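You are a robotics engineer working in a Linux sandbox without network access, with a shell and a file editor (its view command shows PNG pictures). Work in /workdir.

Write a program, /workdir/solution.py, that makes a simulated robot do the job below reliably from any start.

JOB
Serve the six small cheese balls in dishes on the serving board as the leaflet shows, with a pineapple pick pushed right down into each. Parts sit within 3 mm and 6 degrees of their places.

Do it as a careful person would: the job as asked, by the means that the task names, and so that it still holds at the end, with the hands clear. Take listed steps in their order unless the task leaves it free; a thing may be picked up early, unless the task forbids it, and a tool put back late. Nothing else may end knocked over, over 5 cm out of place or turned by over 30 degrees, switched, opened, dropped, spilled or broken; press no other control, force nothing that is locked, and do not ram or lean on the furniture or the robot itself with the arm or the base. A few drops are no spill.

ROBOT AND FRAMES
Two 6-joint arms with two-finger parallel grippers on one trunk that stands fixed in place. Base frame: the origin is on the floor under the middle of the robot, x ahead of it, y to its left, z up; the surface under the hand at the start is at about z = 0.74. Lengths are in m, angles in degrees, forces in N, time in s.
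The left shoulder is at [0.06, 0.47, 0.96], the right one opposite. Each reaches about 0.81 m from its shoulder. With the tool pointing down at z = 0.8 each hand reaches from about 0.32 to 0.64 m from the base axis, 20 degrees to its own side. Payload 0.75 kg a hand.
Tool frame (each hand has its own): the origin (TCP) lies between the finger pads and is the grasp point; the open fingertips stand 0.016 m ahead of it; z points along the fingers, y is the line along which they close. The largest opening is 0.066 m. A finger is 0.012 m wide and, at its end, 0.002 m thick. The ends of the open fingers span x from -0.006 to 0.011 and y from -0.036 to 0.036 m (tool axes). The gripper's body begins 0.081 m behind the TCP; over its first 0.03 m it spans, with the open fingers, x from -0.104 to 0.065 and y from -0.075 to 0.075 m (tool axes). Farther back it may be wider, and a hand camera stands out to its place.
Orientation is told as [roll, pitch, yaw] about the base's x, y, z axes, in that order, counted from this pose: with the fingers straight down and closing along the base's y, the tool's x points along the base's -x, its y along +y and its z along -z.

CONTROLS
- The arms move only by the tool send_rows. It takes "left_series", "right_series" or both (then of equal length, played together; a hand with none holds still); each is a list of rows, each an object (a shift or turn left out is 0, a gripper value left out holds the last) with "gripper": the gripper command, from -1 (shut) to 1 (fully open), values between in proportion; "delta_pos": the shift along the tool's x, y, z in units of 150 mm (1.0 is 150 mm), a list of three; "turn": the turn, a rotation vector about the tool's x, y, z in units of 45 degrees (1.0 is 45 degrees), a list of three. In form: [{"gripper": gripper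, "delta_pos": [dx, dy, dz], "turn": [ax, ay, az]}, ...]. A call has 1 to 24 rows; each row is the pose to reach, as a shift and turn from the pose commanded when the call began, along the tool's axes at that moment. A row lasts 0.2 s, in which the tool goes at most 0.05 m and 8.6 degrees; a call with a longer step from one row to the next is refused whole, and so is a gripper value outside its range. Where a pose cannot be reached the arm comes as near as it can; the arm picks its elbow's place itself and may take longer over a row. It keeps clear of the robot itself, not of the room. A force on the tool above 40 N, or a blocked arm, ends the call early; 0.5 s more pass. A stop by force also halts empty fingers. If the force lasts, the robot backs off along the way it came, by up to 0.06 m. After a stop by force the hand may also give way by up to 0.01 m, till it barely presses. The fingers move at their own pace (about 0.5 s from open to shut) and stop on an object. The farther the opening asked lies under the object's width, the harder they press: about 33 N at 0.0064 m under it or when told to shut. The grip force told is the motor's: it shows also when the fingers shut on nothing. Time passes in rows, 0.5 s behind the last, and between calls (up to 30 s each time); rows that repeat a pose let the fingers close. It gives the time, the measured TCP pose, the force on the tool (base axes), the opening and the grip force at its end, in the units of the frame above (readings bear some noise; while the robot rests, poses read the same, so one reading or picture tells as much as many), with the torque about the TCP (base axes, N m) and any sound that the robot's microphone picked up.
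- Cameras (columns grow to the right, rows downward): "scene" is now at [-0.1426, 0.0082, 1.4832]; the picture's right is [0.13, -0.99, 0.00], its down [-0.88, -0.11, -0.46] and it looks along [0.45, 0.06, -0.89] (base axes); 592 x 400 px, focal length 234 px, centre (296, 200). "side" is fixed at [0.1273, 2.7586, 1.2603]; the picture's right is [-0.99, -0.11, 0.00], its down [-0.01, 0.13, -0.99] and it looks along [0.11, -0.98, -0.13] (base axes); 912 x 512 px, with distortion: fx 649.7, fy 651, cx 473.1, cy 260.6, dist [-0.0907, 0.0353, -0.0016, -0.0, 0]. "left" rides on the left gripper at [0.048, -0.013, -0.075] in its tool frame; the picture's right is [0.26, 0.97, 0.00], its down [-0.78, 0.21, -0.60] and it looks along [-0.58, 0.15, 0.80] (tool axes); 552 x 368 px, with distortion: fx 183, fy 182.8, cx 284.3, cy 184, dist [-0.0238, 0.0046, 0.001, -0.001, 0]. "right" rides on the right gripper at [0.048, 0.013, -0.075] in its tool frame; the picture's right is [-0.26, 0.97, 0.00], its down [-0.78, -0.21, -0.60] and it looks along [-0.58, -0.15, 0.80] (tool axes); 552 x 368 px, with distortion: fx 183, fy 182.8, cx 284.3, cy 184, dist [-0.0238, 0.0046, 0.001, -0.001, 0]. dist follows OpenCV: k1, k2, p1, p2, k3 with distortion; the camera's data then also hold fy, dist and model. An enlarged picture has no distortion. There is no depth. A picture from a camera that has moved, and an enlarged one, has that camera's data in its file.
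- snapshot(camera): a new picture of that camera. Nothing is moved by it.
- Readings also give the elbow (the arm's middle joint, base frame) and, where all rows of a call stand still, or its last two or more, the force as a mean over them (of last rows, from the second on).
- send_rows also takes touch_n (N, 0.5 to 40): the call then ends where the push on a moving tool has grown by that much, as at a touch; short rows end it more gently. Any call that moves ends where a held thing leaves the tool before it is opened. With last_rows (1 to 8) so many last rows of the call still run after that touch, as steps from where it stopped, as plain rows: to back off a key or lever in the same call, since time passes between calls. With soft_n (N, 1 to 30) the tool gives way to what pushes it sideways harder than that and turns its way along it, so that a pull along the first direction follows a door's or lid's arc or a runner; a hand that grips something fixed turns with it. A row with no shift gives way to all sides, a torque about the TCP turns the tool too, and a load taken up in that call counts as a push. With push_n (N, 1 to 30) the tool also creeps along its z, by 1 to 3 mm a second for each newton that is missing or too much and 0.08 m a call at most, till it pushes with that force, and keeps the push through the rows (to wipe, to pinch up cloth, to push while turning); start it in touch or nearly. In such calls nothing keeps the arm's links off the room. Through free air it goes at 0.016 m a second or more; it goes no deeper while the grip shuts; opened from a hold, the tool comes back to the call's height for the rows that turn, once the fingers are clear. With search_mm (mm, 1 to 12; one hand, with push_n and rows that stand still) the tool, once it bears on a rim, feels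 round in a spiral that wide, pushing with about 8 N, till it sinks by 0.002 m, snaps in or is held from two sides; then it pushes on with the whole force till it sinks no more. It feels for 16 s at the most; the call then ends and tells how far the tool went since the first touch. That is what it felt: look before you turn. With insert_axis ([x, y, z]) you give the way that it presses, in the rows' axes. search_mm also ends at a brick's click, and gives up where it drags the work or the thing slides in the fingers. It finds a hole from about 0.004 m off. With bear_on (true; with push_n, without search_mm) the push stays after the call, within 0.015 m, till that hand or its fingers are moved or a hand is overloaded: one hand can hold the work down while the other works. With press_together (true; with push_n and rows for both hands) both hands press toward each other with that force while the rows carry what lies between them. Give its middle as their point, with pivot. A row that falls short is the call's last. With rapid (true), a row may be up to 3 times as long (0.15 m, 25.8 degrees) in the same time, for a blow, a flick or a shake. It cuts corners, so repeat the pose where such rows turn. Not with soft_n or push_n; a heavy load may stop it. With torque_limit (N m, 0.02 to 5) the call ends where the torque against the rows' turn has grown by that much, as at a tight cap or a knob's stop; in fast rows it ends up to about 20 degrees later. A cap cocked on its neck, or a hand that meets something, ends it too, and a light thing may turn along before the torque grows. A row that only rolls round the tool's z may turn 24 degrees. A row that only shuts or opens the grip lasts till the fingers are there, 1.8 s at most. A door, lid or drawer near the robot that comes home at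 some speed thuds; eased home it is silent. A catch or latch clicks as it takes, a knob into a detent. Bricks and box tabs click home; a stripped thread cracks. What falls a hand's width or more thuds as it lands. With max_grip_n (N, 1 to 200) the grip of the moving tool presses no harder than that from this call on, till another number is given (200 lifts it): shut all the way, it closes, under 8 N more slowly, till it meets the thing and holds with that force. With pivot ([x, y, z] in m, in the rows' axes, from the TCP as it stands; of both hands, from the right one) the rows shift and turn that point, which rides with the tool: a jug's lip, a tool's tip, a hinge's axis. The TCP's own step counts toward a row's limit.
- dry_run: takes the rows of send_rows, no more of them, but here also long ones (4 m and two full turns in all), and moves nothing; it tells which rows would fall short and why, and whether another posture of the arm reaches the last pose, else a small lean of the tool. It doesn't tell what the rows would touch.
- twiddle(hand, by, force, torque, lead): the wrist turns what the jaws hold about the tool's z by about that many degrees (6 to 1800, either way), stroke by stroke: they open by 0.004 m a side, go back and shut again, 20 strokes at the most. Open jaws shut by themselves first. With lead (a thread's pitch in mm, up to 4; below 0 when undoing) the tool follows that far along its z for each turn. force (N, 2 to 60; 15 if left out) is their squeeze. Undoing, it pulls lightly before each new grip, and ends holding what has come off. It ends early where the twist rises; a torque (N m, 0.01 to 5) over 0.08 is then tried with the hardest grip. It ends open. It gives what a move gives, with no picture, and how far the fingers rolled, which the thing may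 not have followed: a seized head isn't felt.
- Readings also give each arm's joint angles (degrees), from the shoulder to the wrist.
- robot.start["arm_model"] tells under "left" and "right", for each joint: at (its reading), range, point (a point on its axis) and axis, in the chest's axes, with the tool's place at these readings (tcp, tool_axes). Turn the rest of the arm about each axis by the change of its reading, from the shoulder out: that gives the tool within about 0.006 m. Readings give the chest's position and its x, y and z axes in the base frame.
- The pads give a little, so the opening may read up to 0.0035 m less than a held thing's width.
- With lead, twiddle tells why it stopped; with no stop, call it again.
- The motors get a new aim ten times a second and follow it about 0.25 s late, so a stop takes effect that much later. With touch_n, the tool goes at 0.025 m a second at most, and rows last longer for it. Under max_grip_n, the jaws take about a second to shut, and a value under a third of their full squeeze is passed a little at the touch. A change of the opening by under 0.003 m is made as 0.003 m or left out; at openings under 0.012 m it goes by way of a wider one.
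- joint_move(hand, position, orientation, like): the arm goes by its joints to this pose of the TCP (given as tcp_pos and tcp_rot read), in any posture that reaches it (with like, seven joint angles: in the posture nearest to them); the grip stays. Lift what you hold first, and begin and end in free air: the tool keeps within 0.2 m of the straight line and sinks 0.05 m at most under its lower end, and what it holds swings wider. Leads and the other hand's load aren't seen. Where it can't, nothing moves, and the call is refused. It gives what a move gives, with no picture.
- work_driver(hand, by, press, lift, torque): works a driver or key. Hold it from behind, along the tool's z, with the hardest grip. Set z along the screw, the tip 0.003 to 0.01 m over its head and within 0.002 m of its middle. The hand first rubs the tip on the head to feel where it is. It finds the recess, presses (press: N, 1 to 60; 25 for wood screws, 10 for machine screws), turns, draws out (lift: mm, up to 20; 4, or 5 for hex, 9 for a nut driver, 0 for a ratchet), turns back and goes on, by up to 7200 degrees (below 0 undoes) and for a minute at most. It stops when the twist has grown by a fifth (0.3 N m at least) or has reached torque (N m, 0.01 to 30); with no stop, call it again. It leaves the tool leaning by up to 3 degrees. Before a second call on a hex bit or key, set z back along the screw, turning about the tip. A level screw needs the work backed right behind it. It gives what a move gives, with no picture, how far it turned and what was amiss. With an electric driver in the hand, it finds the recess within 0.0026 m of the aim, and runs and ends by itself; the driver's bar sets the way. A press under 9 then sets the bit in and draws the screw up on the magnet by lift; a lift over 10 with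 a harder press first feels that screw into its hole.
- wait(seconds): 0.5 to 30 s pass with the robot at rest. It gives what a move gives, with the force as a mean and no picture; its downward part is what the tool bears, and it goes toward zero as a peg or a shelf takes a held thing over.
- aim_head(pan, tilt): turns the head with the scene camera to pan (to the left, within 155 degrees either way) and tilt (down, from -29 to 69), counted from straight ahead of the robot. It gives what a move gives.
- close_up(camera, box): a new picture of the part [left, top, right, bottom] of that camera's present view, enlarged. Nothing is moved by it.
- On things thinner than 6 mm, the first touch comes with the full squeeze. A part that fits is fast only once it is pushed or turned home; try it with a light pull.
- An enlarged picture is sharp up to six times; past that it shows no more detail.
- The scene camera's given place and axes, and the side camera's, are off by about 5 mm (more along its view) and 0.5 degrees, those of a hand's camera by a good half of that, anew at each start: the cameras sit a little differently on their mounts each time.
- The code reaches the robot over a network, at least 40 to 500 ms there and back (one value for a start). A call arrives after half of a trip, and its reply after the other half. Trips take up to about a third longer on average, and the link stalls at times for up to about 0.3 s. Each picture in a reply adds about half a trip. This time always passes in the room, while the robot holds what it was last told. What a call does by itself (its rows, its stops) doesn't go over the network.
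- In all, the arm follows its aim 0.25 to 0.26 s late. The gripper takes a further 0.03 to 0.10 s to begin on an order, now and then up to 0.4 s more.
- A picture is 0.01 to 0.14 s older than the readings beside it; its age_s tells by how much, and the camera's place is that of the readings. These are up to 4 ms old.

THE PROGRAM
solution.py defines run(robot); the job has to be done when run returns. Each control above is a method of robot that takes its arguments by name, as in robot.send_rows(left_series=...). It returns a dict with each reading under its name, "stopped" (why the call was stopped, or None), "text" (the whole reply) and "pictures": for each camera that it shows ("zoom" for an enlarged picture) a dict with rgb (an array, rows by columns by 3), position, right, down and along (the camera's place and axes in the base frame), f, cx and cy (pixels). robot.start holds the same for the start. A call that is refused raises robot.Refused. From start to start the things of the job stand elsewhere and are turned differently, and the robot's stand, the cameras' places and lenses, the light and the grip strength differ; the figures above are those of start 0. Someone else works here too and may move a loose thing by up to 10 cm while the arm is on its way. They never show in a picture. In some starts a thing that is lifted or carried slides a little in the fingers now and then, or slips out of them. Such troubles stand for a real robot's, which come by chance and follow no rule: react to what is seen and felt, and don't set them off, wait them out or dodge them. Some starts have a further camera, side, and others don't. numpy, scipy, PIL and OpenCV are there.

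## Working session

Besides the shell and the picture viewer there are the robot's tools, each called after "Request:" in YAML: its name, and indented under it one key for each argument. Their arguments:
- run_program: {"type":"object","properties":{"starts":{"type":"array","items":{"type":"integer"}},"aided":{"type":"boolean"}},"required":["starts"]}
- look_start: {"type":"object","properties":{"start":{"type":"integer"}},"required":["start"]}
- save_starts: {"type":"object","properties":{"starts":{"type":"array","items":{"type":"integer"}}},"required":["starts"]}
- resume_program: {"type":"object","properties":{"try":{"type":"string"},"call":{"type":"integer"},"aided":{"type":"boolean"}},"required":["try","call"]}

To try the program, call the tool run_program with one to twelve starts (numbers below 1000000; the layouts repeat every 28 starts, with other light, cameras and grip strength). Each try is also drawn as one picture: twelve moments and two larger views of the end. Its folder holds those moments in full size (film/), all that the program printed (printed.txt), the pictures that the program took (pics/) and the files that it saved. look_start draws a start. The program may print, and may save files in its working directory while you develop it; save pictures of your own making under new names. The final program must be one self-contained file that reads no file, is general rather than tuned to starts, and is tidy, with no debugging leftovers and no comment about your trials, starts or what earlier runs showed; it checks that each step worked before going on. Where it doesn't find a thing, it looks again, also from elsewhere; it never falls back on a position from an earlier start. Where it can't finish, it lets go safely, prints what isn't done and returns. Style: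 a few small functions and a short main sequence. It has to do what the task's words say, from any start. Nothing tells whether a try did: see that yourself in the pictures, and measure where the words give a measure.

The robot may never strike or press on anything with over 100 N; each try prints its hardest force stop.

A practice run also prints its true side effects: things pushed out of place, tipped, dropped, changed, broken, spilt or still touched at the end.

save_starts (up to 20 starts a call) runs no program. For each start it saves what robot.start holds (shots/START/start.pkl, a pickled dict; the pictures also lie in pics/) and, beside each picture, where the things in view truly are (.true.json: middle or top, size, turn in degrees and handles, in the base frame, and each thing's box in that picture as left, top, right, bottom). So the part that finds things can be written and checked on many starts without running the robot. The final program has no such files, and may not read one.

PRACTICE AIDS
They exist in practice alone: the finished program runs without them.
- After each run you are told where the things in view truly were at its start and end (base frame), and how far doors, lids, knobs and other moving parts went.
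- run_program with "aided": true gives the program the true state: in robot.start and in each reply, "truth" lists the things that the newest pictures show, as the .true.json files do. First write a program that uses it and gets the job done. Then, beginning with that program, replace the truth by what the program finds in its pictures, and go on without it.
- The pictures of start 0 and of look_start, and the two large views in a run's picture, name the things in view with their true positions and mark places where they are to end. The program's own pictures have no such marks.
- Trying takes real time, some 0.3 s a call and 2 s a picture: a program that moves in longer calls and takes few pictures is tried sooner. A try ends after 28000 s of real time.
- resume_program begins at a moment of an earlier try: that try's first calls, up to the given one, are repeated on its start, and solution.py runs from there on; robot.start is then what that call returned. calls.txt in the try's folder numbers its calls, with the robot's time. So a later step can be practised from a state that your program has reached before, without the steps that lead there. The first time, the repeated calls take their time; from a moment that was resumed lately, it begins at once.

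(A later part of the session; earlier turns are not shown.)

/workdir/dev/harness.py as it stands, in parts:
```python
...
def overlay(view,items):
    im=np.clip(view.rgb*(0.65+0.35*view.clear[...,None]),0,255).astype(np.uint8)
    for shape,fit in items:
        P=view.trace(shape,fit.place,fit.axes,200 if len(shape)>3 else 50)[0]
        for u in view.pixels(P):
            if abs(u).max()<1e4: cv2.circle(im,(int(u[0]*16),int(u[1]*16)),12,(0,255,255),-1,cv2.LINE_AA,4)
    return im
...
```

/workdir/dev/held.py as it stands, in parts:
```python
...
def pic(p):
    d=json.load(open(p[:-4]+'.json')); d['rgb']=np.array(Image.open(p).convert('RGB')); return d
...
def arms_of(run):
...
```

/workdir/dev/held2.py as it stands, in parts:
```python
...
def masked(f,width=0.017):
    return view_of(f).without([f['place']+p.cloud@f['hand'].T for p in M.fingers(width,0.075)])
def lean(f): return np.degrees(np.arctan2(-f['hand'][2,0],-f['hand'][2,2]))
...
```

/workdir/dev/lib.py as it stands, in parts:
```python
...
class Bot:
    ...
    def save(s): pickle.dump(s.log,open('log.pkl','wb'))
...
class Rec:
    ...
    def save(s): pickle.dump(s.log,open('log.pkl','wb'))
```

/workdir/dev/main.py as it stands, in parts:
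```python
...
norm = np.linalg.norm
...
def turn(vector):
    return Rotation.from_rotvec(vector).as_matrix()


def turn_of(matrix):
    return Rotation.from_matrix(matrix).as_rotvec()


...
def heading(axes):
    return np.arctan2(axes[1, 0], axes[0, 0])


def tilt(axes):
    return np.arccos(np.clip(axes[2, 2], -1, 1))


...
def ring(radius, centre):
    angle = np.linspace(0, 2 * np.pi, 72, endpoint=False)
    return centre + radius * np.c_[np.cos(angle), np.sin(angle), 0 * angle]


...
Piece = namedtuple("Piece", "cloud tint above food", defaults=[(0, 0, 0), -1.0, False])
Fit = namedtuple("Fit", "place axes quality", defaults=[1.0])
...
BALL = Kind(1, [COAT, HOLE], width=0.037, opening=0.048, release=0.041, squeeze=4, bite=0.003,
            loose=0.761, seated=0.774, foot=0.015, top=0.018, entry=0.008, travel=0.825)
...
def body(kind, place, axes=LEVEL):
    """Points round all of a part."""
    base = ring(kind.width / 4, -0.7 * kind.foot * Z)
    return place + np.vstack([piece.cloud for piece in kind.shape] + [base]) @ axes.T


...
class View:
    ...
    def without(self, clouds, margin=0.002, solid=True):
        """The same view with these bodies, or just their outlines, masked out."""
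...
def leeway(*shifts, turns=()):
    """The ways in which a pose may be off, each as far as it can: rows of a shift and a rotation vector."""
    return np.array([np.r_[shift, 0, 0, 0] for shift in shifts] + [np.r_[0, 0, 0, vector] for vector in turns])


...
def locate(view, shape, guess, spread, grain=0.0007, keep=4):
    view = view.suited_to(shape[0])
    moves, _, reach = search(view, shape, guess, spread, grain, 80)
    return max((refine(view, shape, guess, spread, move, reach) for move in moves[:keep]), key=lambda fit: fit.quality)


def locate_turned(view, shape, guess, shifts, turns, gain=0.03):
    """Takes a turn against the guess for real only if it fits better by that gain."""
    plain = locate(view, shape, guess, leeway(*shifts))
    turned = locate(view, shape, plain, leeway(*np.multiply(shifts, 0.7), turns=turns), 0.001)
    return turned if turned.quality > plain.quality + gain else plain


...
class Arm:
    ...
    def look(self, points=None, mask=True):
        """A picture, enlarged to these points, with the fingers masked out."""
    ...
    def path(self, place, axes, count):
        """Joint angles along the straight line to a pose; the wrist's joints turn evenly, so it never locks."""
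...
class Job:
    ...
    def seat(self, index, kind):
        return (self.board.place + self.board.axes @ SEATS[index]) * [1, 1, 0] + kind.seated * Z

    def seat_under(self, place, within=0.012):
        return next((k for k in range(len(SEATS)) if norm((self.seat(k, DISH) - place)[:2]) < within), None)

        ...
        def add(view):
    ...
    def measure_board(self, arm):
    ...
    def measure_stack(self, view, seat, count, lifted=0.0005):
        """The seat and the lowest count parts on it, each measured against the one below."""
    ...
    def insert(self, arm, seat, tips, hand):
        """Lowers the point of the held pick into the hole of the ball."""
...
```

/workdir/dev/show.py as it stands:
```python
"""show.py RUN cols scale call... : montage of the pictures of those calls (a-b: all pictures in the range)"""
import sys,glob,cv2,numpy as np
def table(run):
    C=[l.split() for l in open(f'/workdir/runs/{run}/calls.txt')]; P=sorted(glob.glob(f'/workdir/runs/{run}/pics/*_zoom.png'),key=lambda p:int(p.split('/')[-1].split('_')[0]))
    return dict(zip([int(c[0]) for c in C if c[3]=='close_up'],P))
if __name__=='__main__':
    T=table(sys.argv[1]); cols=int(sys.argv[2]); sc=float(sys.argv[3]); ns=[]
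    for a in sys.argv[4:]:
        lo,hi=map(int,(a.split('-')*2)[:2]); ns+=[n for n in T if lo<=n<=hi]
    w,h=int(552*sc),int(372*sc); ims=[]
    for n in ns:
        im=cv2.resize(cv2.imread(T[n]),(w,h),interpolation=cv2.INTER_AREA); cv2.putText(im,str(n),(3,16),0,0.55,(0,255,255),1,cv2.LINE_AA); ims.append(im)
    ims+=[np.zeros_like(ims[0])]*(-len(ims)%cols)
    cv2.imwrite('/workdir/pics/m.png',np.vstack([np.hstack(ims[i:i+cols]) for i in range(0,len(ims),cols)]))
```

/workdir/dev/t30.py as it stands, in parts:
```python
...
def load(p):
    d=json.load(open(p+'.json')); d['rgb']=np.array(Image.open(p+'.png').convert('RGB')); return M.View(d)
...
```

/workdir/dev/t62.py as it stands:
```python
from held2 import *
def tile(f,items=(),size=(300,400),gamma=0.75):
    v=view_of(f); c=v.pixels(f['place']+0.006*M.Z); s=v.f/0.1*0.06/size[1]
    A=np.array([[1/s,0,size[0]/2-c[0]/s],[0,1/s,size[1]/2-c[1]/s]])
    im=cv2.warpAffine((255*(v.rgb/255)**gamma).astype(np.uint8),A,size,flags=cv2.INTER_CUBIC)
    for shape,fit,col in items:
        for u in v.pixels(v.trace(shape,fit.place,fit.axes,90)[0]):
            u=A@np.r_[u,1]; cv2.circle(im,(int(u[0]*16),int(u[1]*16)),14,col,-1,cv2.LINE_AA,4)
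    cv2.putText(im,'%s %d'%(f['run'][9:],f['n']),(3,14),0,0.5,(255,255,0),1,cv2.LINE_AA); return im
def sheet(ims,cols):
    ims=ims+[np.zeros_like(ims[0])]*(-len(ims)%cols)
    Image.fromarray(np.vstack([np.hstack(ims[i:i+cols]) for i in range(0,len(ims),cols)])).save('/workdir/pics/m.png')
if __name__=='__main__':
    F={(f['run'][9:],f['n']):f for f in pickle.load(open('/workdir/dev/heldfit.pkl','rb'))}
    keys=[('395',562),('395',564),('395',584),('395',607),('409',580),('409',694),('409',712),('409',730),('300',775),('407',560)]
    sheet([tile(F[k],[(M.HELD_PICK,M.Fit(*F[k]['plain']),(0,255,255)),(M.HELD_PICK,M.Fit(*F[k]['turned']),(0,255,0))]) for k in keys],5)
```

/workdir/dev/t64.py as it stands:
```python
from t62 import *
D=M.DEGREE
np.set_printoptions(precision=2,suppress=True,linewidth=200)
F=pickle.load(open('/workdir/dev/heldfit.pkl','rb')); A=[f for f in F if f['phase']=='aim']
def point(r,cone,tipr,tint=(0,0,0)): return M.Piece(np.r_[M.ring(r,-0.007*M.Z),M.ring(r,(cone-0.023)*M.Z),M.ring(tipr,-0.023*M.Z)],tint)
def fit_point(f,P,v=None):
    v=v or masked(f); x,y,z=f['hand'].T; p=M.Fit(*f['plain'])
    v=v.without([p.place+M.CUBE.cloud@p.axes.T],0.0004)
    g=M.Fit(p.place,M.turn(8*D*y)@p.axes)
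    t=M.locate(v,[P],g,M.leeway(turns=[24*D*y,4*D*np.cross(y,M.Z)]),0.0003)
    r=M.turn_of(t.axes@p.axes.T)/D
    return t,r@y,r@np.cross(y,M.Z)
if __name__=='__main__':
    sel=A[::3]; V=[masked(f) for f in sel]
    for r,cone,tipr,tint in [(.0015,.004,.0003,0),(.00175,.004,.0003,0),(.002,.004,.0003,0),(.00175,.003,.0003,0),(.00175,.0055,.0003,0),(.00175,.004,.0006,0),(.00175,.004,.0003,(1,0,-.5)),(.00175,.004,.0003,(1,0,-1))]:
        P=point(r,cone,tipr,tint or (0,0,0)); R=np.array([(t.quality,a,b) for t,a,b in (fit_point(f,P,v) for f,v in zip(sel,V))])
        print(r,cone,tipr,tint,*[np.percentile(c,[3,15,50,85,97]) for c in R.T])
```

```bash
cd /workdir && cat > dev/t65.py <<'EOF'
from t64 import *
def point(r,L,cone,tipr): return M.Piece(np.r_[M.ring(r,-0.007*M.Z),M.ring(r,(cone-L)*M.Z),M.ring(tipr,-L*M.Z)])
if __name__=='__main__':
    sel=A[::2]; V=[masked(f) for f in sel]
    for a in [(.0016,.024,.004,.0005),(.0016,.0245,.004,.0005),(.0016,.025,.004,.0005),(.0016,.0245,.0035,.0005),(.0016,.0245,.005,.0005),(.0016,.0245,.004,.0007),(.0015,.0245,.004,.0005),(.0017,.0245,.004,.0005)]:
        P=point(*a); R=np.array([(t.quality,a,b) for t,a,b in (fit_point(f,P,v) for f,v in zip(sel,V))])
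        print(a,*[np.percentile(c,[3,15,50,85,97]) for c in R.T])
    P=point(.0016,.0245,.004,.0005); ims=[]
    for f in A:
        t,a,b=fit_point(f,P)
        if abs(a)>4.5 or t.quality<0.36:
            print(f['run'],f['n'],'lean %.0f q %.2f tilt %.0f %.1f'%(lean(f),t.quality,a,b))
            im=tile(f,[([M.CUBE],M.Fit(*f['plain']),(0,255,255)),([P],t,(0,255,0))])[:260,50:250].copy(); cv2.putText(im,'%s %d'%(f['run'][9:],f['n']),(3,235),0,0.5,(255,255,0),1,cv2.LINE_AA);cv2.putText(im,'q%.2f %.0f'%(t.quality,a),(3,252),0,0.5,(255,255,0),1,cv2.LINE_AA); ims.append(im)
    sheet(ims[:32],8)
EOF
cd dev && time python3 t65.py | cut -c1-150 | head -12
```

```text
(0.0016, 0.024, 0.004, 0.0005) [0.38 0.45 0.58 0.7  0.78] [ 0.51  2.25  3.76  5.8  15.61] [-1.21 -0.46  0.52  1.05  1.73]
(0.0016, 0.0245, 0.004, 0.0005) [0.37 0.45 0.58 0.7  0.78] [-0.61  1.26  2.63  4.5  14.84] [-1.42 -0.6   0.3   0.83  1.41]
(0.0016, 0.025, 0.004, 0.0005) [0.36 0.46 0.57 0.7  0.78] [-1.15  0.3   1.47  3.23 13.58] [-1.47 -0.72  0.21  0.65  1.24]
(0.0016, 0.0245, 0.0035, 0.0005) [0.37 0.46 0.58 0.71 0.78] [-0.65  0.82  2.08  3.42 14.05] [-1.25 -0.57  0.21  0.7   1.27]
(0.0016, 0.0245, 0.005, 0.0005) [0.37 0.44 0.55 0.67 0.76] [-0.21  1.62  3.92  5.94 13.85] [-1.28 -0.68  0.35  1.05  1.28]
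(0.0016, 0.0245, 0.004, 0.0007) [0.39 0.46 0.58 0.71 0.78] [-0.99  0.49  1.91  3.52 13.43] [-1.34 -0.66  0.21  0.73  1.36]
(0.0015, 0.0245, 0.004, 0.0005) [0.38 0.46 0.57 0.69 0.78] [-0.18  1.27  2.91  5.11 13.98] [-1.44 -0.72  0.34  0.97  1.59]
(0.0017, 0.0245, 0.004, 0.0005) [0.35 0.47 0.57 0.7  0.78] [-0.62  1.07  2.31  3.7  16.83] [-1.22 -0.52  0.23  0.74  1.41]
023_start198 461 lean 25 q 0.63 tilt 5 -1.0
023_start201 575 lean 24 q 0.64 tilt 5 -1.1
023_start218 741 lean 25 q 0.76 tilt 5 -0.9
023_start219 572 lean 25 q 0.53 tilt 5 0.6
real	0m36.146s
user	0m35.157s
sys	0m1.183s
```

View /workdir/pics/m.png

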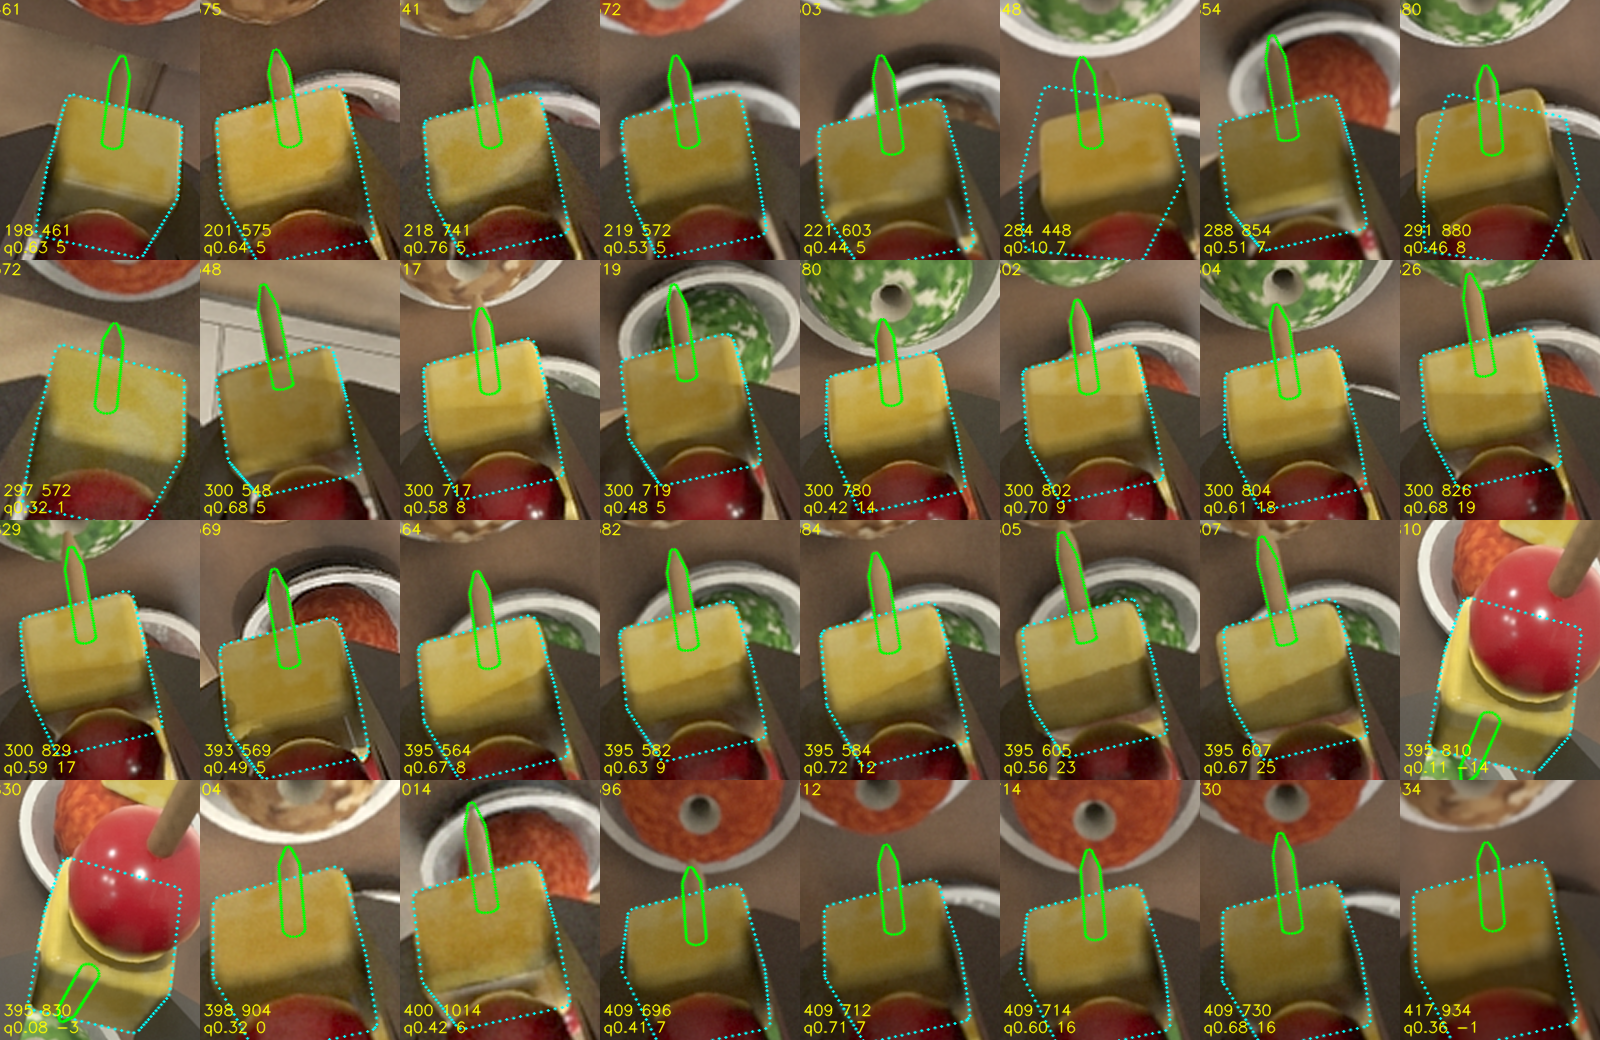

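```bash
cd /workdir && cat > dev/t66.py <<'EOF'
from t65 import *
bad=lambda f:(f['run'][9:]=='300' and f['n']>700) or (f['run'][9:]=='395' and 562<f['n']<620) or (f['run'][9:]=='409' and 694<f['n']<740) or lean(f)<0
G=[f for f in A if not bad(f)]; V=[masked(f) for f in G]
for a in [(.0016,.025,.0035,.0006),(.0016,.0255,.004,.0005)]:
    P=point(*a); R=np.array([(lean(f),f['side']=='left',*((lambda t,a,b:(t.quality,a,b))(*fit_point(f,P,v)))) for f,v in zip(G,V)])
    print(a)
    for lo,hi in((0,17),(17,22),(22,27),(27,50)):
        S=R[(R[:,0]>lo)&(R[:,0]<=hi)]; ok=S[:,2]>0.35; print('  lean',lo,hi,len(S),ok.sum(),np.percentile(S[ok,3],[0,5,25,50,75,95,100]),np.percentile(S[ok,4],[0,50,100]))
P=point(.0016,.025,.0035,.0006); I=[f for f in F if f['phase']=='in']; R=[]
for f in I:
    t,a,b=fit_point(f,P); R.append(t.quality)
    if t.quality>0.33 or bad(f): print(f['run'],f['n'],'lean %.0f q %.2f tilt %.0f %.1f z %.3f'%(lean(f),t.quality,a,b,f['place'][2]),'BAD'*int(bad(f)))
print(np.percentile(R,[5,50,75,90,95]))
EOF
cd dev && time python3 t66.py | cut -c1-150 | head -70
```

```text
(0.0016, 0.025, 0.0035, 0.0006)
  lean 0 17 5 4 [-1.55 -1.38 -0.67  0.69  3.12  6.41  7.24] [-1.75 -0.88  0.05]
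  lean 17 22 128 128 [-2.99 -1.59 -0.37  0.28  0.92  1.79  2.22] [-2.21  0.12  1.41]
  lean 22 27 52 52 [-2.43 -1.36 -0.08  0.27  1.01  2.07  2.73] [-1.71  0.02  1.27]
  lean 27 50 23 23 [-0.93 -0.47  0.44  1.25  1.48  3.14  3.76] [-1.86 -0.23  1.  ]
(0.0016, 0.0255, 0.004, 0.0005)
  lean 0 17 5 4 [-1.58 -1.41 -0.72  0.49  2.98  6.71  7.64] [-1.92 -1.    0.08]
  lean 17 22 128 126 [-3.09 -1.7  -0.55  0.08  0.76  1.75  2.21] [-2.16  0.11  1.38]
  lean 22 27 52 52 [-2.78 -1.48 -0.28  0.26  1.03  2.17  2.71] [-1.77  0.02  1.23]
  lean 27 50 23 23 [-1.93 -1.3  -0.29  0.45  1.46  2.9   4.05] [-1.9  -0.31  1.01]
023_start201 545 lean 20 q 0.43 tilt 9 -2.9 z 0.800 
023_start218 704 lean 20 q 0.38 tilt 26 -1.2 z 0.801 
028_start290 592 lean 19 q 0.35 tilt -8 -1.4 z 0.802 
028_start291 631 lean 20 q 0.51 tilt 9 -1.2 z 0.803 
028_start296 733 lean 20 q 0.36 tilt 4 3.0 z 0.805 
028_start300 722 lean 33 q -0.06 tilt 24 -1.3 z 0.807 BAD
028_start300 747 lean 25 q 0.02 tilt -15 -1.9 z 0.802 BAD
028_start300 811 lean 16 q 0.76 tilt 24 0.7 z 0.815 BAD
028_start300 835 lean 20 q 0.68 tilt 22 1.2 z 0.809 BAD
028_start300 915 lean 20 q 0.19 tilt -6 2.5 z 0.805 BAD
032_start393 450 lean 20 q 0.33 tilt 19 0.3 z 0.802 
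032_start395 474 lean 20 q 0.33 tilt 24 -2.5 z 0.804 
032_start395 567 lean 26 q 0.55 tilt 5 1.5 z 0.812 BAD
032_start395 614 lean 25 q 0.75 tilt 22 1.3 z 0.808 BAD
032_start395 834 lean -53 q 0.33 tilt -4 -0.8 z 0.818 BAD
032_start409 699 lean 11 q 0.55 tilt 10 1.5 z 0.812 BAD
032_start409 717 lean 12 q 0.66 tilt 18 -0.4 z 0.811 BAD
032_start409 734 lean 20 q 0.23 tilt -7 -1.1 z 0.802 BAD
032_start409 789 lean 20 q 0.36 tilt -3 3.5 z 0.803 
032_start417 1140 lean 25 q 0.35 tilt 6 -3.4 z 0.799 
032_start419 390 lean 20 q 0.36 tilt -8 -2.0 z 0.804 
[-0.    0.18  0.25  0.32  0.36]
real	0m24.184s
user	0m22.690s
sys	0m1.604s
```

```bash
cd /workdir && python3 dev/show.py 032_start395 5 0.58 795 808-813 828-834 845-905; awk '$1>=795 && $1<=895 {printf "%s:%.1f:%s ",$1,$2-p,substr($4,1,1)} {p=$2}' runs/032_start395/calls.txt
```

```text
795:0.2:c 796:4.7:s 797:2.7:s 798:1.6:s 799:1.5:s 800:1.6:s 801:2.1:s 802:2.8:s 803:4.3:s 804:4.4:s 805:2.1:s 806:0.1:c 807:2.1:s 808:0.0:c 809:1.8:s 810:0.0:c 811:2.4:s 812:2.1:s 813:0.1:c 814:3.1:s 815:4.4:s 816:4.3:s 817:3.6:s 818:0.8:j 819:0.0:c 820:5.2:c 821:0.4:c 822:2.5:c 823:6.4:s 824:4.3:s 825:3.6:s 826:0.1:c 827:2.0:s 828:0.1:c 829:1.7:s 830:0.1:c 831:2.3:s 832:1.5:s 833:2.2:s 834:0.0:c 835:3.2:s 836:4.3:s 837:4.4:s 838:3.5:s 839:0.9:j 840:0.0:c 841:5.1:c 842:0.4:c 843:2.3:c 844:6.3:s 845:4.4:s 846:3.7:s 847:0.1:c 848:2.0:s 849:0.1:c 850:1.9:s 851:0.0:c 852:2.3:s 853:1.6:s 854:1.6:s 855:1.7:s 856:1.6:s 857:2.3:s 858:0.1:c 859:1.7:s 860:1.6:s 861:2.5:s 862:4.6:s 863:4.3:s 864:0.8:s 865:0.0:c 866:0.5:c 867:2.3:s 868:2.7:s 869:1.9:s 870:1.5:s 871:1.6:s 872:1.7:s 873:1.8:s 874:1.7:s 875:1.8:s 876:0.0:c 877:2.2:s 878:1.6:s 879:1.5:s 880:0.1:c 881:2.3:s 882:1.5:s 883:1.6:s 884:0.0:c 885:1.6:s 886:2.4:s 887:0.0:c 888:0.5:c 889:2.7:s 890:4.4:s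 891:3.3:s 892:0.9:j 893:0.0:c 894:4.9:c 895:4.8:s 
```

View /workdir/pics/m.png

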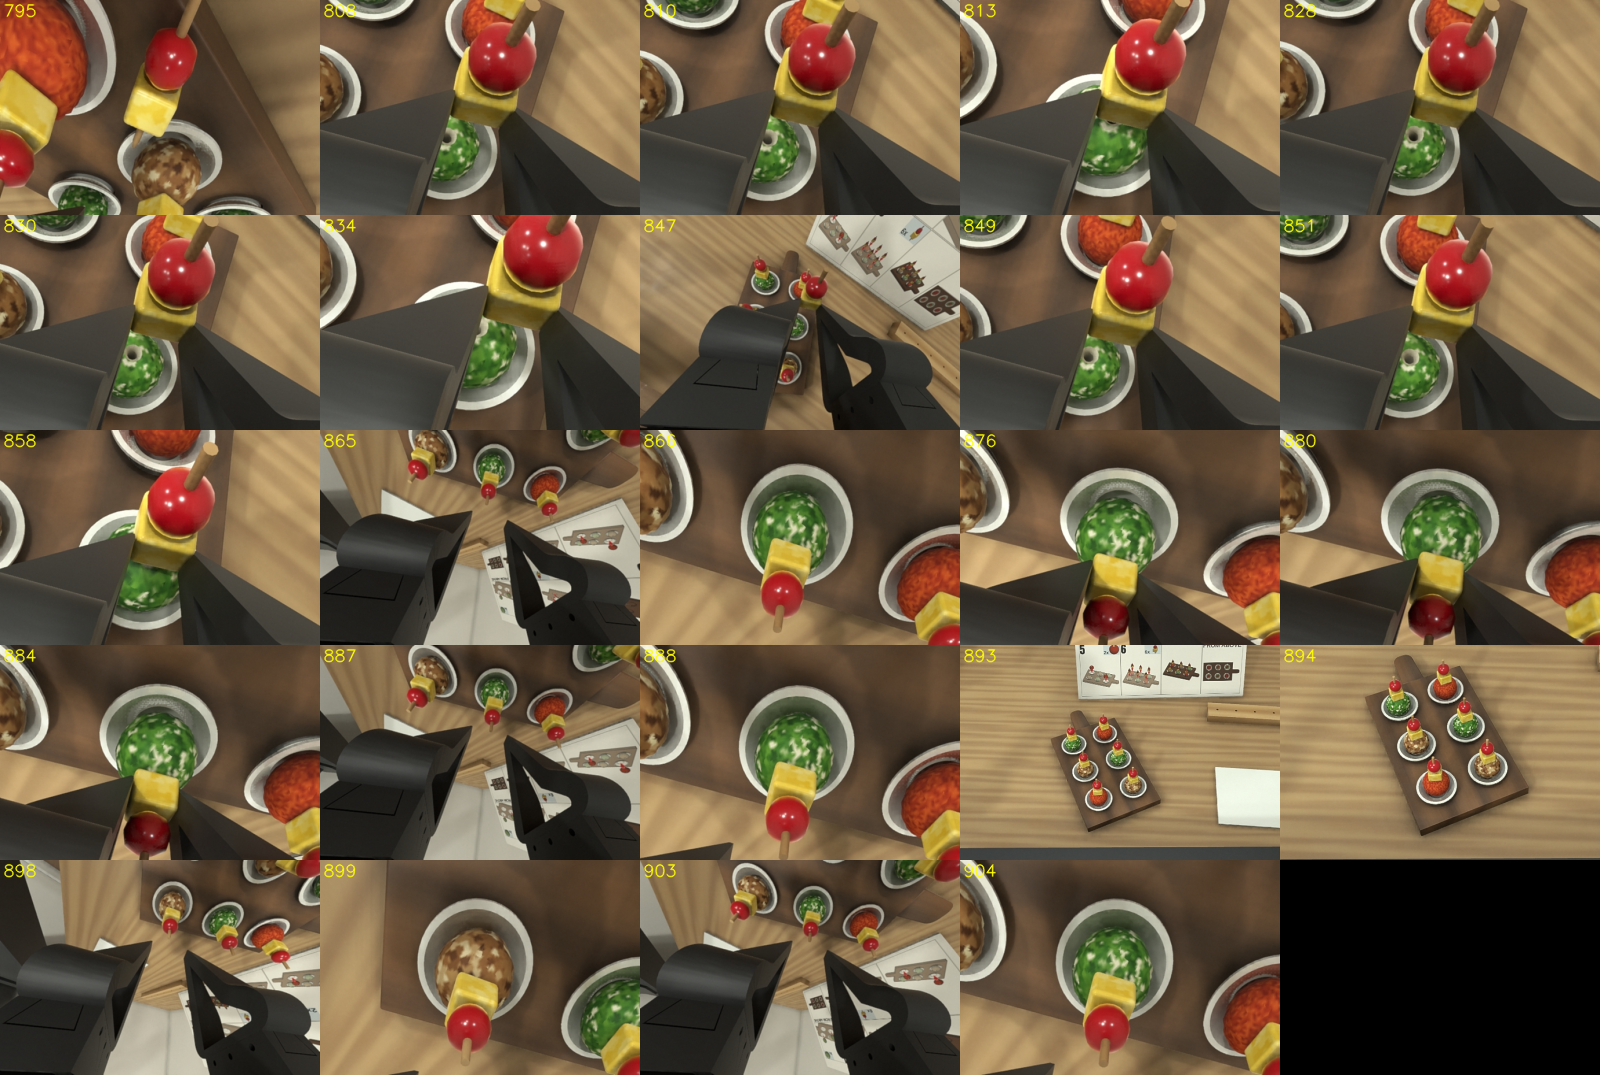

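```bash
cd /workdir && cat > dev/t67.py <<'EOF'
from held import *
import harness as H
np.set_printoptions(precision=1,suppress=True,linewidth=200); D=M.DEGREE
job,r=arms_of('032_start395'); arm=job.arms[0]; idx=[k for k,_ in r.T]
job.layers=[3]*6; seat=job.seat_under(np.array([.412,.038,0])); job.layers[seat]=2; arm.width=0.017
TOP=M.Piece(np.r_[M.ring(0.0016,0.025*M.Z),M.ring(0.0016,0.038*M.Z)])
ims=[]
for nb,ns in((806,(808,810,813)),(826,(828,830,834)),(847,(849,851,858))):
    r.i=idx.index(nb); arm.load=None; job.measure_board(arm)
    for n in ns:
        r.i=idx.index(n); v=arm.look(); x,y,z=arm.axes.T
        g=M.Fit(arm.place-0.003*z,M.turn(M.heading(arm.axes@M.DOWN)*M.Z))
        shifts,turns=[0.007*x,0.0015*y,0.007*z],[15*D*y,5*D*np.cross(y,M.Z)]
        p=M.locate(v,M.HELD_PICK,g,M.leeway(*shifts)); t=M.locate(v,M.HELD_PICK,p,M.leeway(*np.multiply(shifts,.7),turns=turns),0.001)
        u=M.locate(v,M.HELD_PICK+[TOP],t,M.leeway(*np.multiply(shifts,.7),turns=turns),0.001)
        st=job.measure_stack(v.without([M.body(M.PICK,t.place,t.axes)]),seat,2)
        s='%d lean %.0f z %.0f|'%(n,np.degrees(np.arctan2(-arm.axes[2,0],-arm.axes[2,2])),arm.place[2]*1e3)
        for f in(p,t,u): s+=' q%.2f tilt %s in %s tip-ball %s |'%(f.quality,(M.turn_of(f.axes@g.axes.T)@np.c_[y,np.cross(y,M.Z)]/D).round(),arm.axes.T@(f.place-arm.place)*1e3,1e3*(f.place-0.025*f.axes[:,2]-st[2].place)[:2])
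        print(s,'ball',st[2].place*1e3,'q%.2f'%st[2].quality,'ball-dish',(st[2].place-st[1].place)*1e3)
        ims.append(H.overlay(v,[(M.HELD_PICK+[TOP],u),(M.BALL.shape,st[2]),([M.RIM],st[1])])[:368,:552])
Image.fromarray(np.vstack([np.hstack(ims[i:i+3]) for i in(0,3,6)])).resize((1380,920)).save('/workdir/pics/m.png')
EOF
cd dev && python3 t67.py
```

```text
808 lean -50 z 834| q0.69 tilt [0. 0.] in [7.1 0.  1.9] tip-ball [ 3. -3.] | q0.75 tilt [-3. -1.] in [6.4 0.3 3.6] tip-ball [ 2.6 -3.3] | q0.74 tilt [-3. -0.] in [6.3 0.3 3.7] tip-ball [ 2.7 -3.3] | ball [407.5  37.1 773.1] q0.48 ball-dish [-2.3  1.9  5. ]
810 lean -52 z 835| q0.72 tilt [0. 0.] in [6.4 0.3 3.5] tip-ball [ 1.9 -3. ] | q0.76 tilt [-0. -0.] in [6.4 0.3 3.6] tip-ball [ 1.8 -2.9] | q0.74 tilt [-0.  0.] in [6.3 0.4 3.8] tip-ball [ 2.1 -3. ] | ball [407.4  36.9 773.1] q0.49 ball-dish [-2.6  1.7  5. ]
813 lean -52 z 805| q0.75 tilt [0. 0.] in [6.3 0.3 4.1] tip-ball [ 0.9 -0.4] | q0.75 tilt [-0.  1.] in [6.4 0.4 3.7] tip-ball [ 1. -1.] | q0.76 tilt [1. 1.] in [6.6 0.4 3.6] tip-ball [ 1.3 -0.8] | ball [408.4  35.1 771.7] q0.44 ball-dish [-2.1 -0.2  5. ]
828 lean -49 z 834| q0.68 tilt [0. 0.] in [ 7.2 -0.   1.7] tip-ball [ 0.3 -1.8] | q0.73 tilt [-3. -1.] in [6.4 0.1 3.5] tip-ball [-0.1 -1.8] | q0.75 tilt [-3. -1.] in [6.3 0.2 3.8] tip-ball [ 0.  -1.8] | ball [407.8  35.2 773.1] q0.48 ball-dish [-2.   0.1  5. ]
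830 lean -52 z 834| q0.74 tilt [0. 0.] in [6.4 0.3 3.5] tip-ball [ 0.6 -1.5] | q0.75 tilt [ 0. -0.] in [6.4 0.3 3.6] tip-ball [ 0.8 -1.3] | q0.74 tilt [0. 0.] in [6.3 0.3 3.8] tip-ball [ 0.8 -1.5] | ball [408.2  35.  773.1] q0.50 ball-dish [-2.  0.  5.]
834 lean -53 z 818| q0.69 tilt [0. 0.] in [6.6 0.3 3.2] tip-ball [ 4.3 -6. ] | q0.75 tilt [0. 2.] in [6.5 0.4 3.2] tip-ball [ 4.7 -6.6] | q0.75 tilt [1. 2.] in [6.5 0.4 3.4] tip-ball [ 5.1 -6.5] | ball [408.3  35.5 771.7] q0.48 ball-dish [-2.5  0.1  5. ]
849 lean -49 z 834| q0.67 tilt [0. 0.] in [ 7.  -0.1  1.9] tip-ball [ 1.9 -1.6] | q0.76 tilt [-3. -0.] in [6.4 0.2 3.6] tip-ball [ 1.3 -2. ] | q0.74 tilt [-3. -0.] in [6.3 0.2 3.8] tip-ball [ 1.4 -2. ] | ball [407.8  35.1 773.1] q0.49 ball-dish [-2.  -0.1  5. ]
851 lean -53 z 835| q0.76 tilt [0. 0.] in [6.3 0.2 3.8] tip-ball [ 1.9 -0.7] | q0.75 tilt [-0.  0.] in [6.2 0.3 3.9] tip-ball [ 1.9 -0.9] | q0.72 tilt [-0.  0.] in [6.2 0.3 3.9] tip-ball [ 2. -1.] | ball [407.9  35.1 772.8] q0.48 ball-dish [-2.1  0.   5. ]
858 lean -52 z 800| q0.73 tilt [0. 0.] in [ 7.3 -0.1  1.8] tip-ball [-1.6 -0. ] | q0.78 tilt [-1.  1.] in [6.9 0.2 2.2] tip-ball [-1.6 -0.8] | q0.71 tilt [-1.  1.] in [7.1 0.2 2. ] tip-ball [-1.5 -0.8] | ball [408.1  34.3 771.8] q0.41 ball-dish [-2.  -1.1  5. ]
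```

View /workdir/pics/m.png

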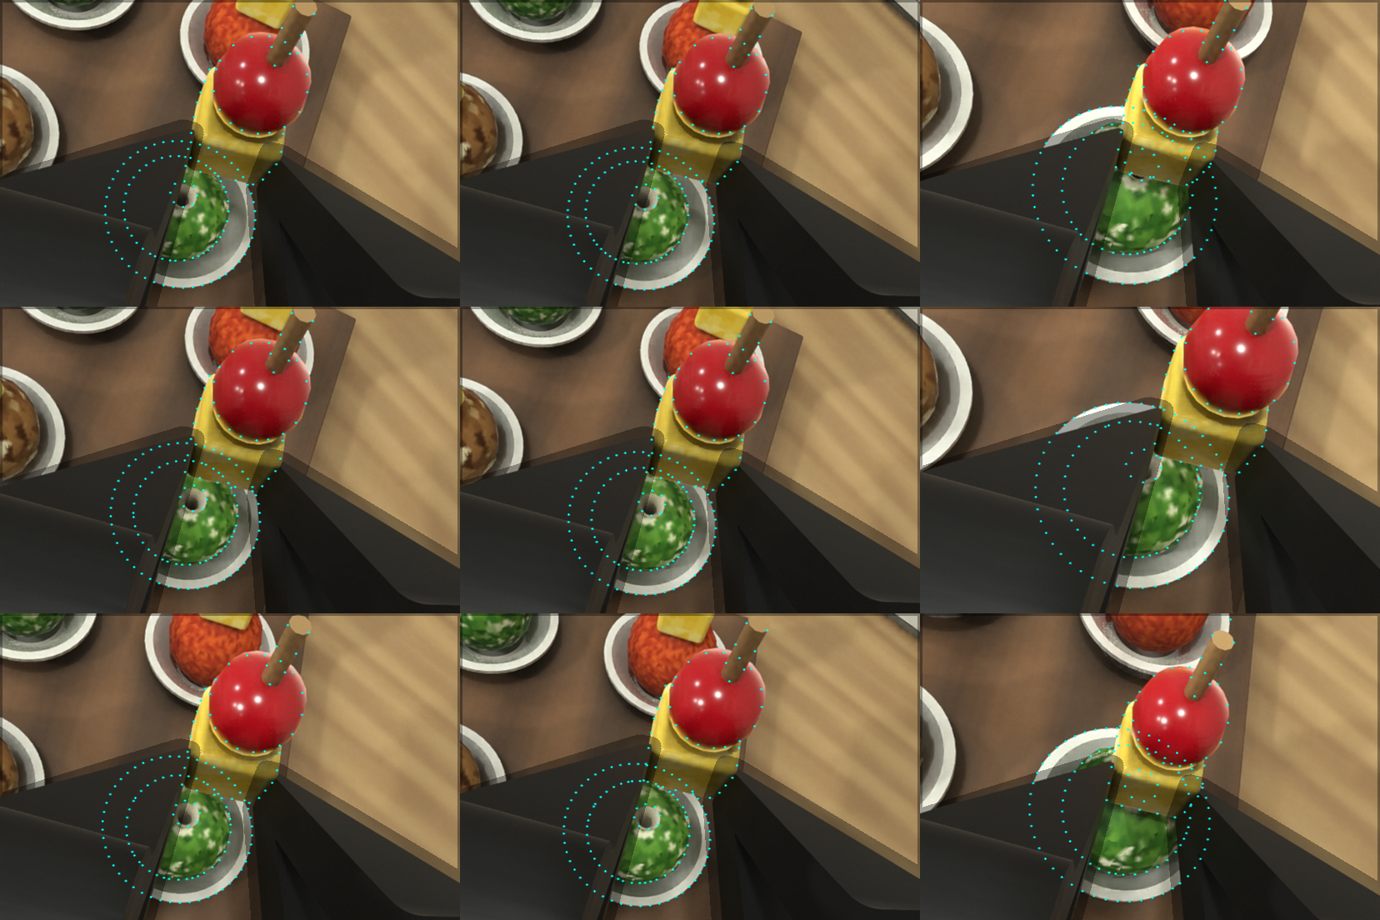

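```bash
cd /workdir && cat > dev/troubles.py <<'EOF'
"""calls at which a survey begins (two or more head pictures in a row), with the last hand pictures before"""
import sys,json; sys.path.insert(0,'/workdir/dev')
from show import table
for run in sys.argv[1:]:
    T=sorted(table(run).items()); head=[json.load(open(p[:-4]+'.json'))['position'][2]>1.2 for _,p in T]
    print(run,[(T[i-2][0],T[i-1][0],T[i][0]) for i in range(3,len(T)) if head[i] and not head[i-1]])
EOF
python3 dev/troubles.py 032_start398 032_start400 032_start417 032_start402 032_start419
```

```text
032_start398 [(40, 43, 49), (196, 197, 202), (289, 299, 306), (576, 577, 582), (772, 777, 788), (1003, 1004, 1009), (1039, 1040, 1046), (1153, 1154, 1159), (1189, 1190, 1196), (1259, 1260, 1265), (1295, 1296, 1302)]
032_start400 [(44, 47, 53), (190, 191, 196), (496, 500, 505), (519, 522, 527), (541, 543, 555), (696, 697, 702), (1034, 1035, 1041)]
032_start417 [(42, 46, 51), (165, 166, 171), (176, 179, 191), (219, 220, 225), (620, 621, 626), (1162, 1163, 1168), (1209, 1210, 1217), (1257, 1258, 1263)]
032_start402 [(39, 42, 48), (52, 56, 66), (192, 193, 198), (399, 400, 405), (675, 676, 681)]
032_start419 [(40, 43, 49), (102, 105, 112), (195, 196, 201), (362, 363, 368), (624, 625, 630)]
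```

```bash
cd /workdir && python3 dev/show.py 032_start400 5 0.5 485-500 506 515-522 528 537-543 556 && cp pics/m.png pics/a.png && python3 dev/show.py 032_start398 5 0.5 283-299 307 760-777 789 && python3 -c "
import cv2,numpy as np
a,b=cv2.imread('pics/a.png'),cv2.imread('pics/m.png'); cv2.imwrite('pics/m.png',np.vstack([a,b]))"
```

```text
(no output)
```

View /workdir/pics/m.png

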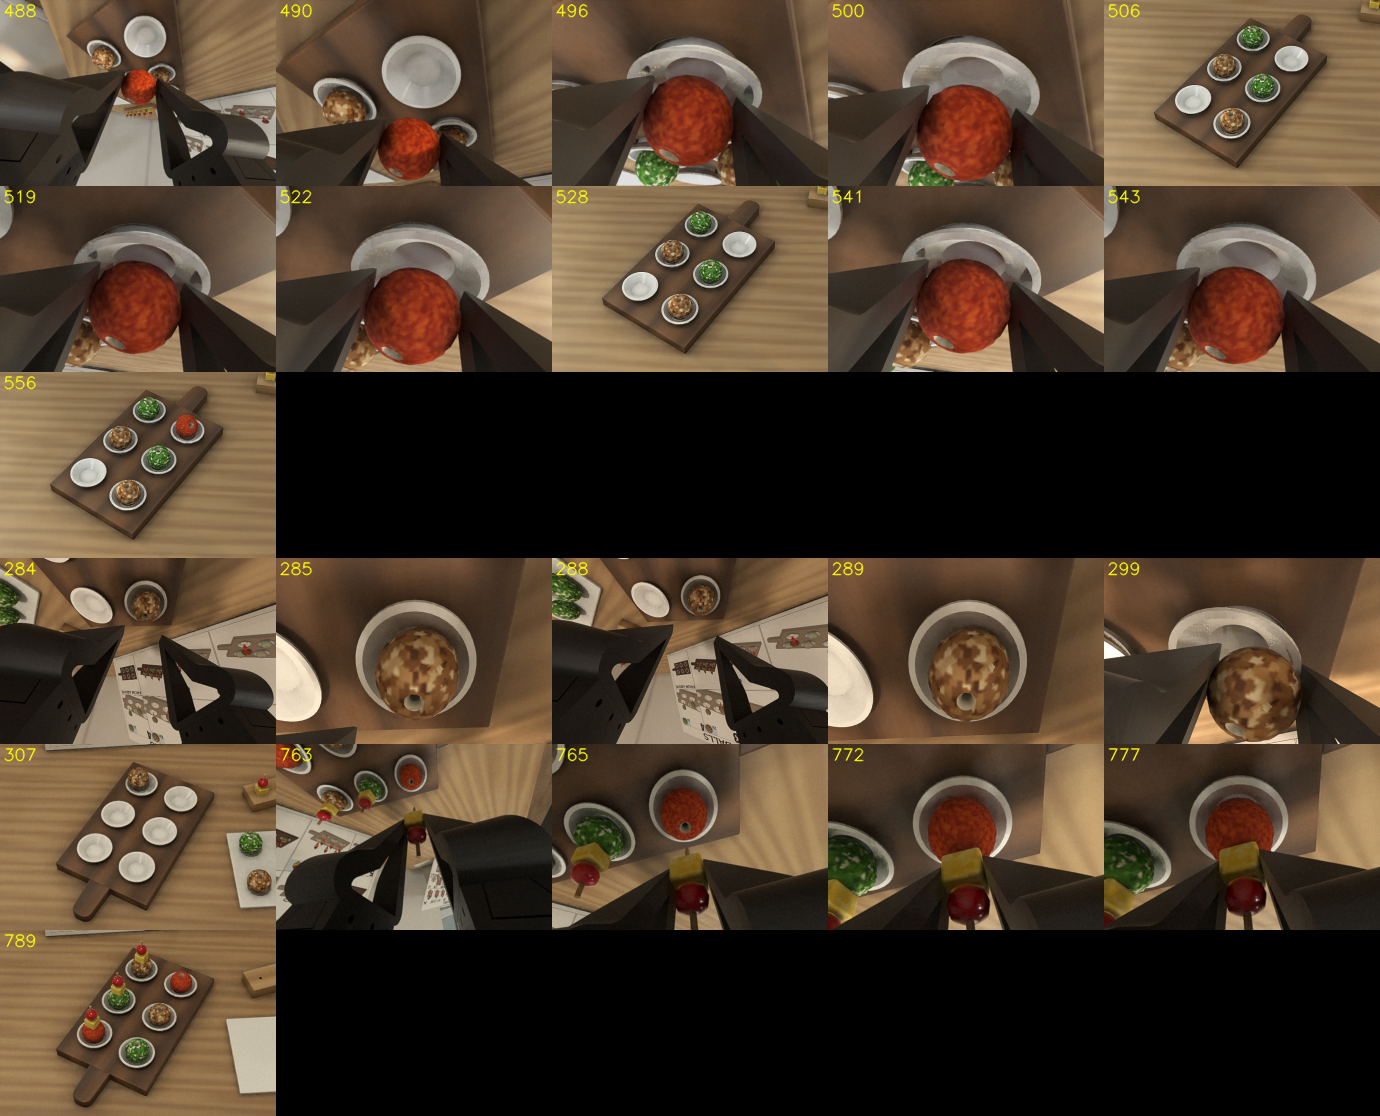

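```bash
cd /workdir && cat > dev/t68.py <<'EOF'
import glob,pickle,numpy as np
np.set_printoptions(precision=2,suppress=True,linewidth=200)
R=[]
for p in sorted(glob.glob('/workdir/runs/02[1-9]_*/fits.pkl')):
    S=pickle.load(open(p,'rb')); coat={s[0] for s in S if s[1].startswith('coat')}; seen=set()
    for n,name,eye,axes,gp,ga,spread,grain,f in S:
        if name=='rim' and n in coat and n not in seen and eye[2]<1.1 and np.linalg.norm(eye-gp)<0.118:
            seen.add(n); d=eye-gp; R.append((np.degrees(np.arcsin(d[2]/np.linalg.norm(d))),f[2],1e3*(f[0]-gp)[2],1e3*np.linalg.norm((f[0]-gp)[:2]),'start' and int(p.split('start')[1].split('/')[0])))
R=np.array(R)
for lo,hi in((0,15),(15,18),(18,21),(21,24),(24,27),(27,31),(31,36),(36,45),(45,90)):
    S=R[(R[:,0]>lo)&(R[:,0]<=hi)]
    if len(S): print(lo,hi,len(S),len(set(S[:,4])),'q',np.percentile(S[:,1],[0,10,50,90]),'dz',np.percentile(S[:,2],[0,10,50,90,100]),'dxy',np.percentile(S[:,3],[50,90,100]))
EOF
python3 dev/t68.py; cat > dev/t69.py <<'EOF'
from held import *
np.set_printoptions(precision=1,suppress=True,linewidth=200); D=M.DEGREE
for run,nb,ns,xy,layers in(('032_start400',488,(490,496,500),(.433,.145),None),('032_start400',514,(519,522,541,543),(.433,.145),None),('032_start398',288,(289,299),(.529,.009),None)):
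    job,r=arms_of(run); arm=job.arms[1]; idx=[k for k,_ in r.T]; job.layers=[1]*6; seat=job.seat_under(np.r_[xy,0]); arm.width=0.036
    r.i=min(range(len(idx)),key=lambda i:abs(idx[i]-nb)+9*(pic(r.T[i][1])['f']>200) if abs(idx[i]-nb)<9 else 99); job.measure_board(arm)
    for n in ns:
        r.i=idx.index(n); v=arm.look(); g=M.Fit(job.seat(seat,M.DISH)+(job.board.place[2]-M.BOARD_TOP)*M.Z,M.LEVEL)
        c=v.without([M.body(M.BALL,g.place+0.005*M.Z)],0.003); d=v.eye-g.place
        f=M.locate_turned(c,[M.RIM],g,0.005*M.LEVEL,15*D*M.LEVEL[:2])
        print(run,n,'lean %.0f elev %.0f q %.2f tilt %.0f'%(np.degrees(np.arctan2(-arm.axes[2,0],-arm.axes[2,2])),np.degrees(np.arcsin(d[2]/M.norm(d))),f.quality,M.tilt(f.axes)/D),(f.place-g.place)*1e3,'hand',(arm.place-g.place)*1e3)
EOF
cd dev; python3 t69.py
```

```text
0 15 2 1 q [0.58 0.58 0.58 0.58] dz [0.53 0.55 0.64 0.72 0.74] dxy [0.71 0.82 0.85]
15 18 29 5 q [0.11 0.5  0.7  0.75] dz [-0.59 -0.51 -0.19  0.61  1.56] dxy [0.99 2.08 3.3 ]
18 21 28 7 q [0.17 0.26 0.7  0.78] dz [-0.98 -0.7   0.04  0.53  1.43] dxy [1.27 1.75 3.14]
21 24 18 4 q [0.5  0.51 0.71 0.79] dz [-0.69 -0.58 -0.02  0.99  1.04] dxy [1.49 2.35 2.96]
24 27 2 1 q [0.81 0.81 0.82 0.82] dz [-0.01 -0.    0.02  0.05  0.06] dxy [0.45 0.49 0.5 ]
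27 31 13 4 q [0.49 0.51 0.56 0.61] dz [-0.99 -0.78 -0.49  0.5   0.99] dxy [1.32 1.77 3.74]
31 36 92 17 q [0.51 0.66 0.77 0.83] dz [-1.3  -0.84 -0.29  0.97  1.37] dxy [1.1  1.83 2.66]
36 45 476 25 q [0.61 0.78 0.81 0.83] dz [-3.18 -1.16 -0.71 -0.03  0.74] dxy [1.2  2.35 4.14]
45 90 280 22 q [0.67 0.8  0.83 0.89] dz [-2.55 -1.24 -0.71 -0.16  1.1 ] dxy [1.38 2.44 4.62]Traceback (most recent call last):
  File "/workdir/dev/t69.py", line 5, in <module>
    r.i=min(range(len(idx)),key=lambda i:abs(idx[i]-nb)+9*(pic(r.T[i][1])['f']>200) if abs(idx[i]-nb)<9 else 99); job.measure_board(arm)
                                                                                                                  ~~~~~~~~~~~~~~~~~^^^^^
  File "/workdir/dev/main_v10.py", line 1008, in measure_board
    raise Trouble("the board is no longer where it was")
main_v10.Trouble: the board is no longer where it was
```

```bash
cd /workdir/dev && sed -i "s/arm=job.arms\[1\]/arm=job.arms[int('398' in run)]/" t69.py && python3 t69.py 2>&1 | tail -12
```

```text
Traceback (most recent call last):
  File "/workdir/dev/t69.py", line 5, in <module>
    r.i=min(range(len(idx)),key=lambda i:abs(idx[i]-nb)+9*(pic(r.T[i][1])['f']>200) if abs(idx[i]-nb)<9 else 99); job.measure_board(arm)
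                                                                                                                  ~~~~~~~~~~~~~~~~~^^^^^
  File "/workdir/dev/main_v10.py", line 1008, in measure_board
    raise Trouble("the board is no longer where it was")
main_v10.Trouble: the board is no longer where it was
```

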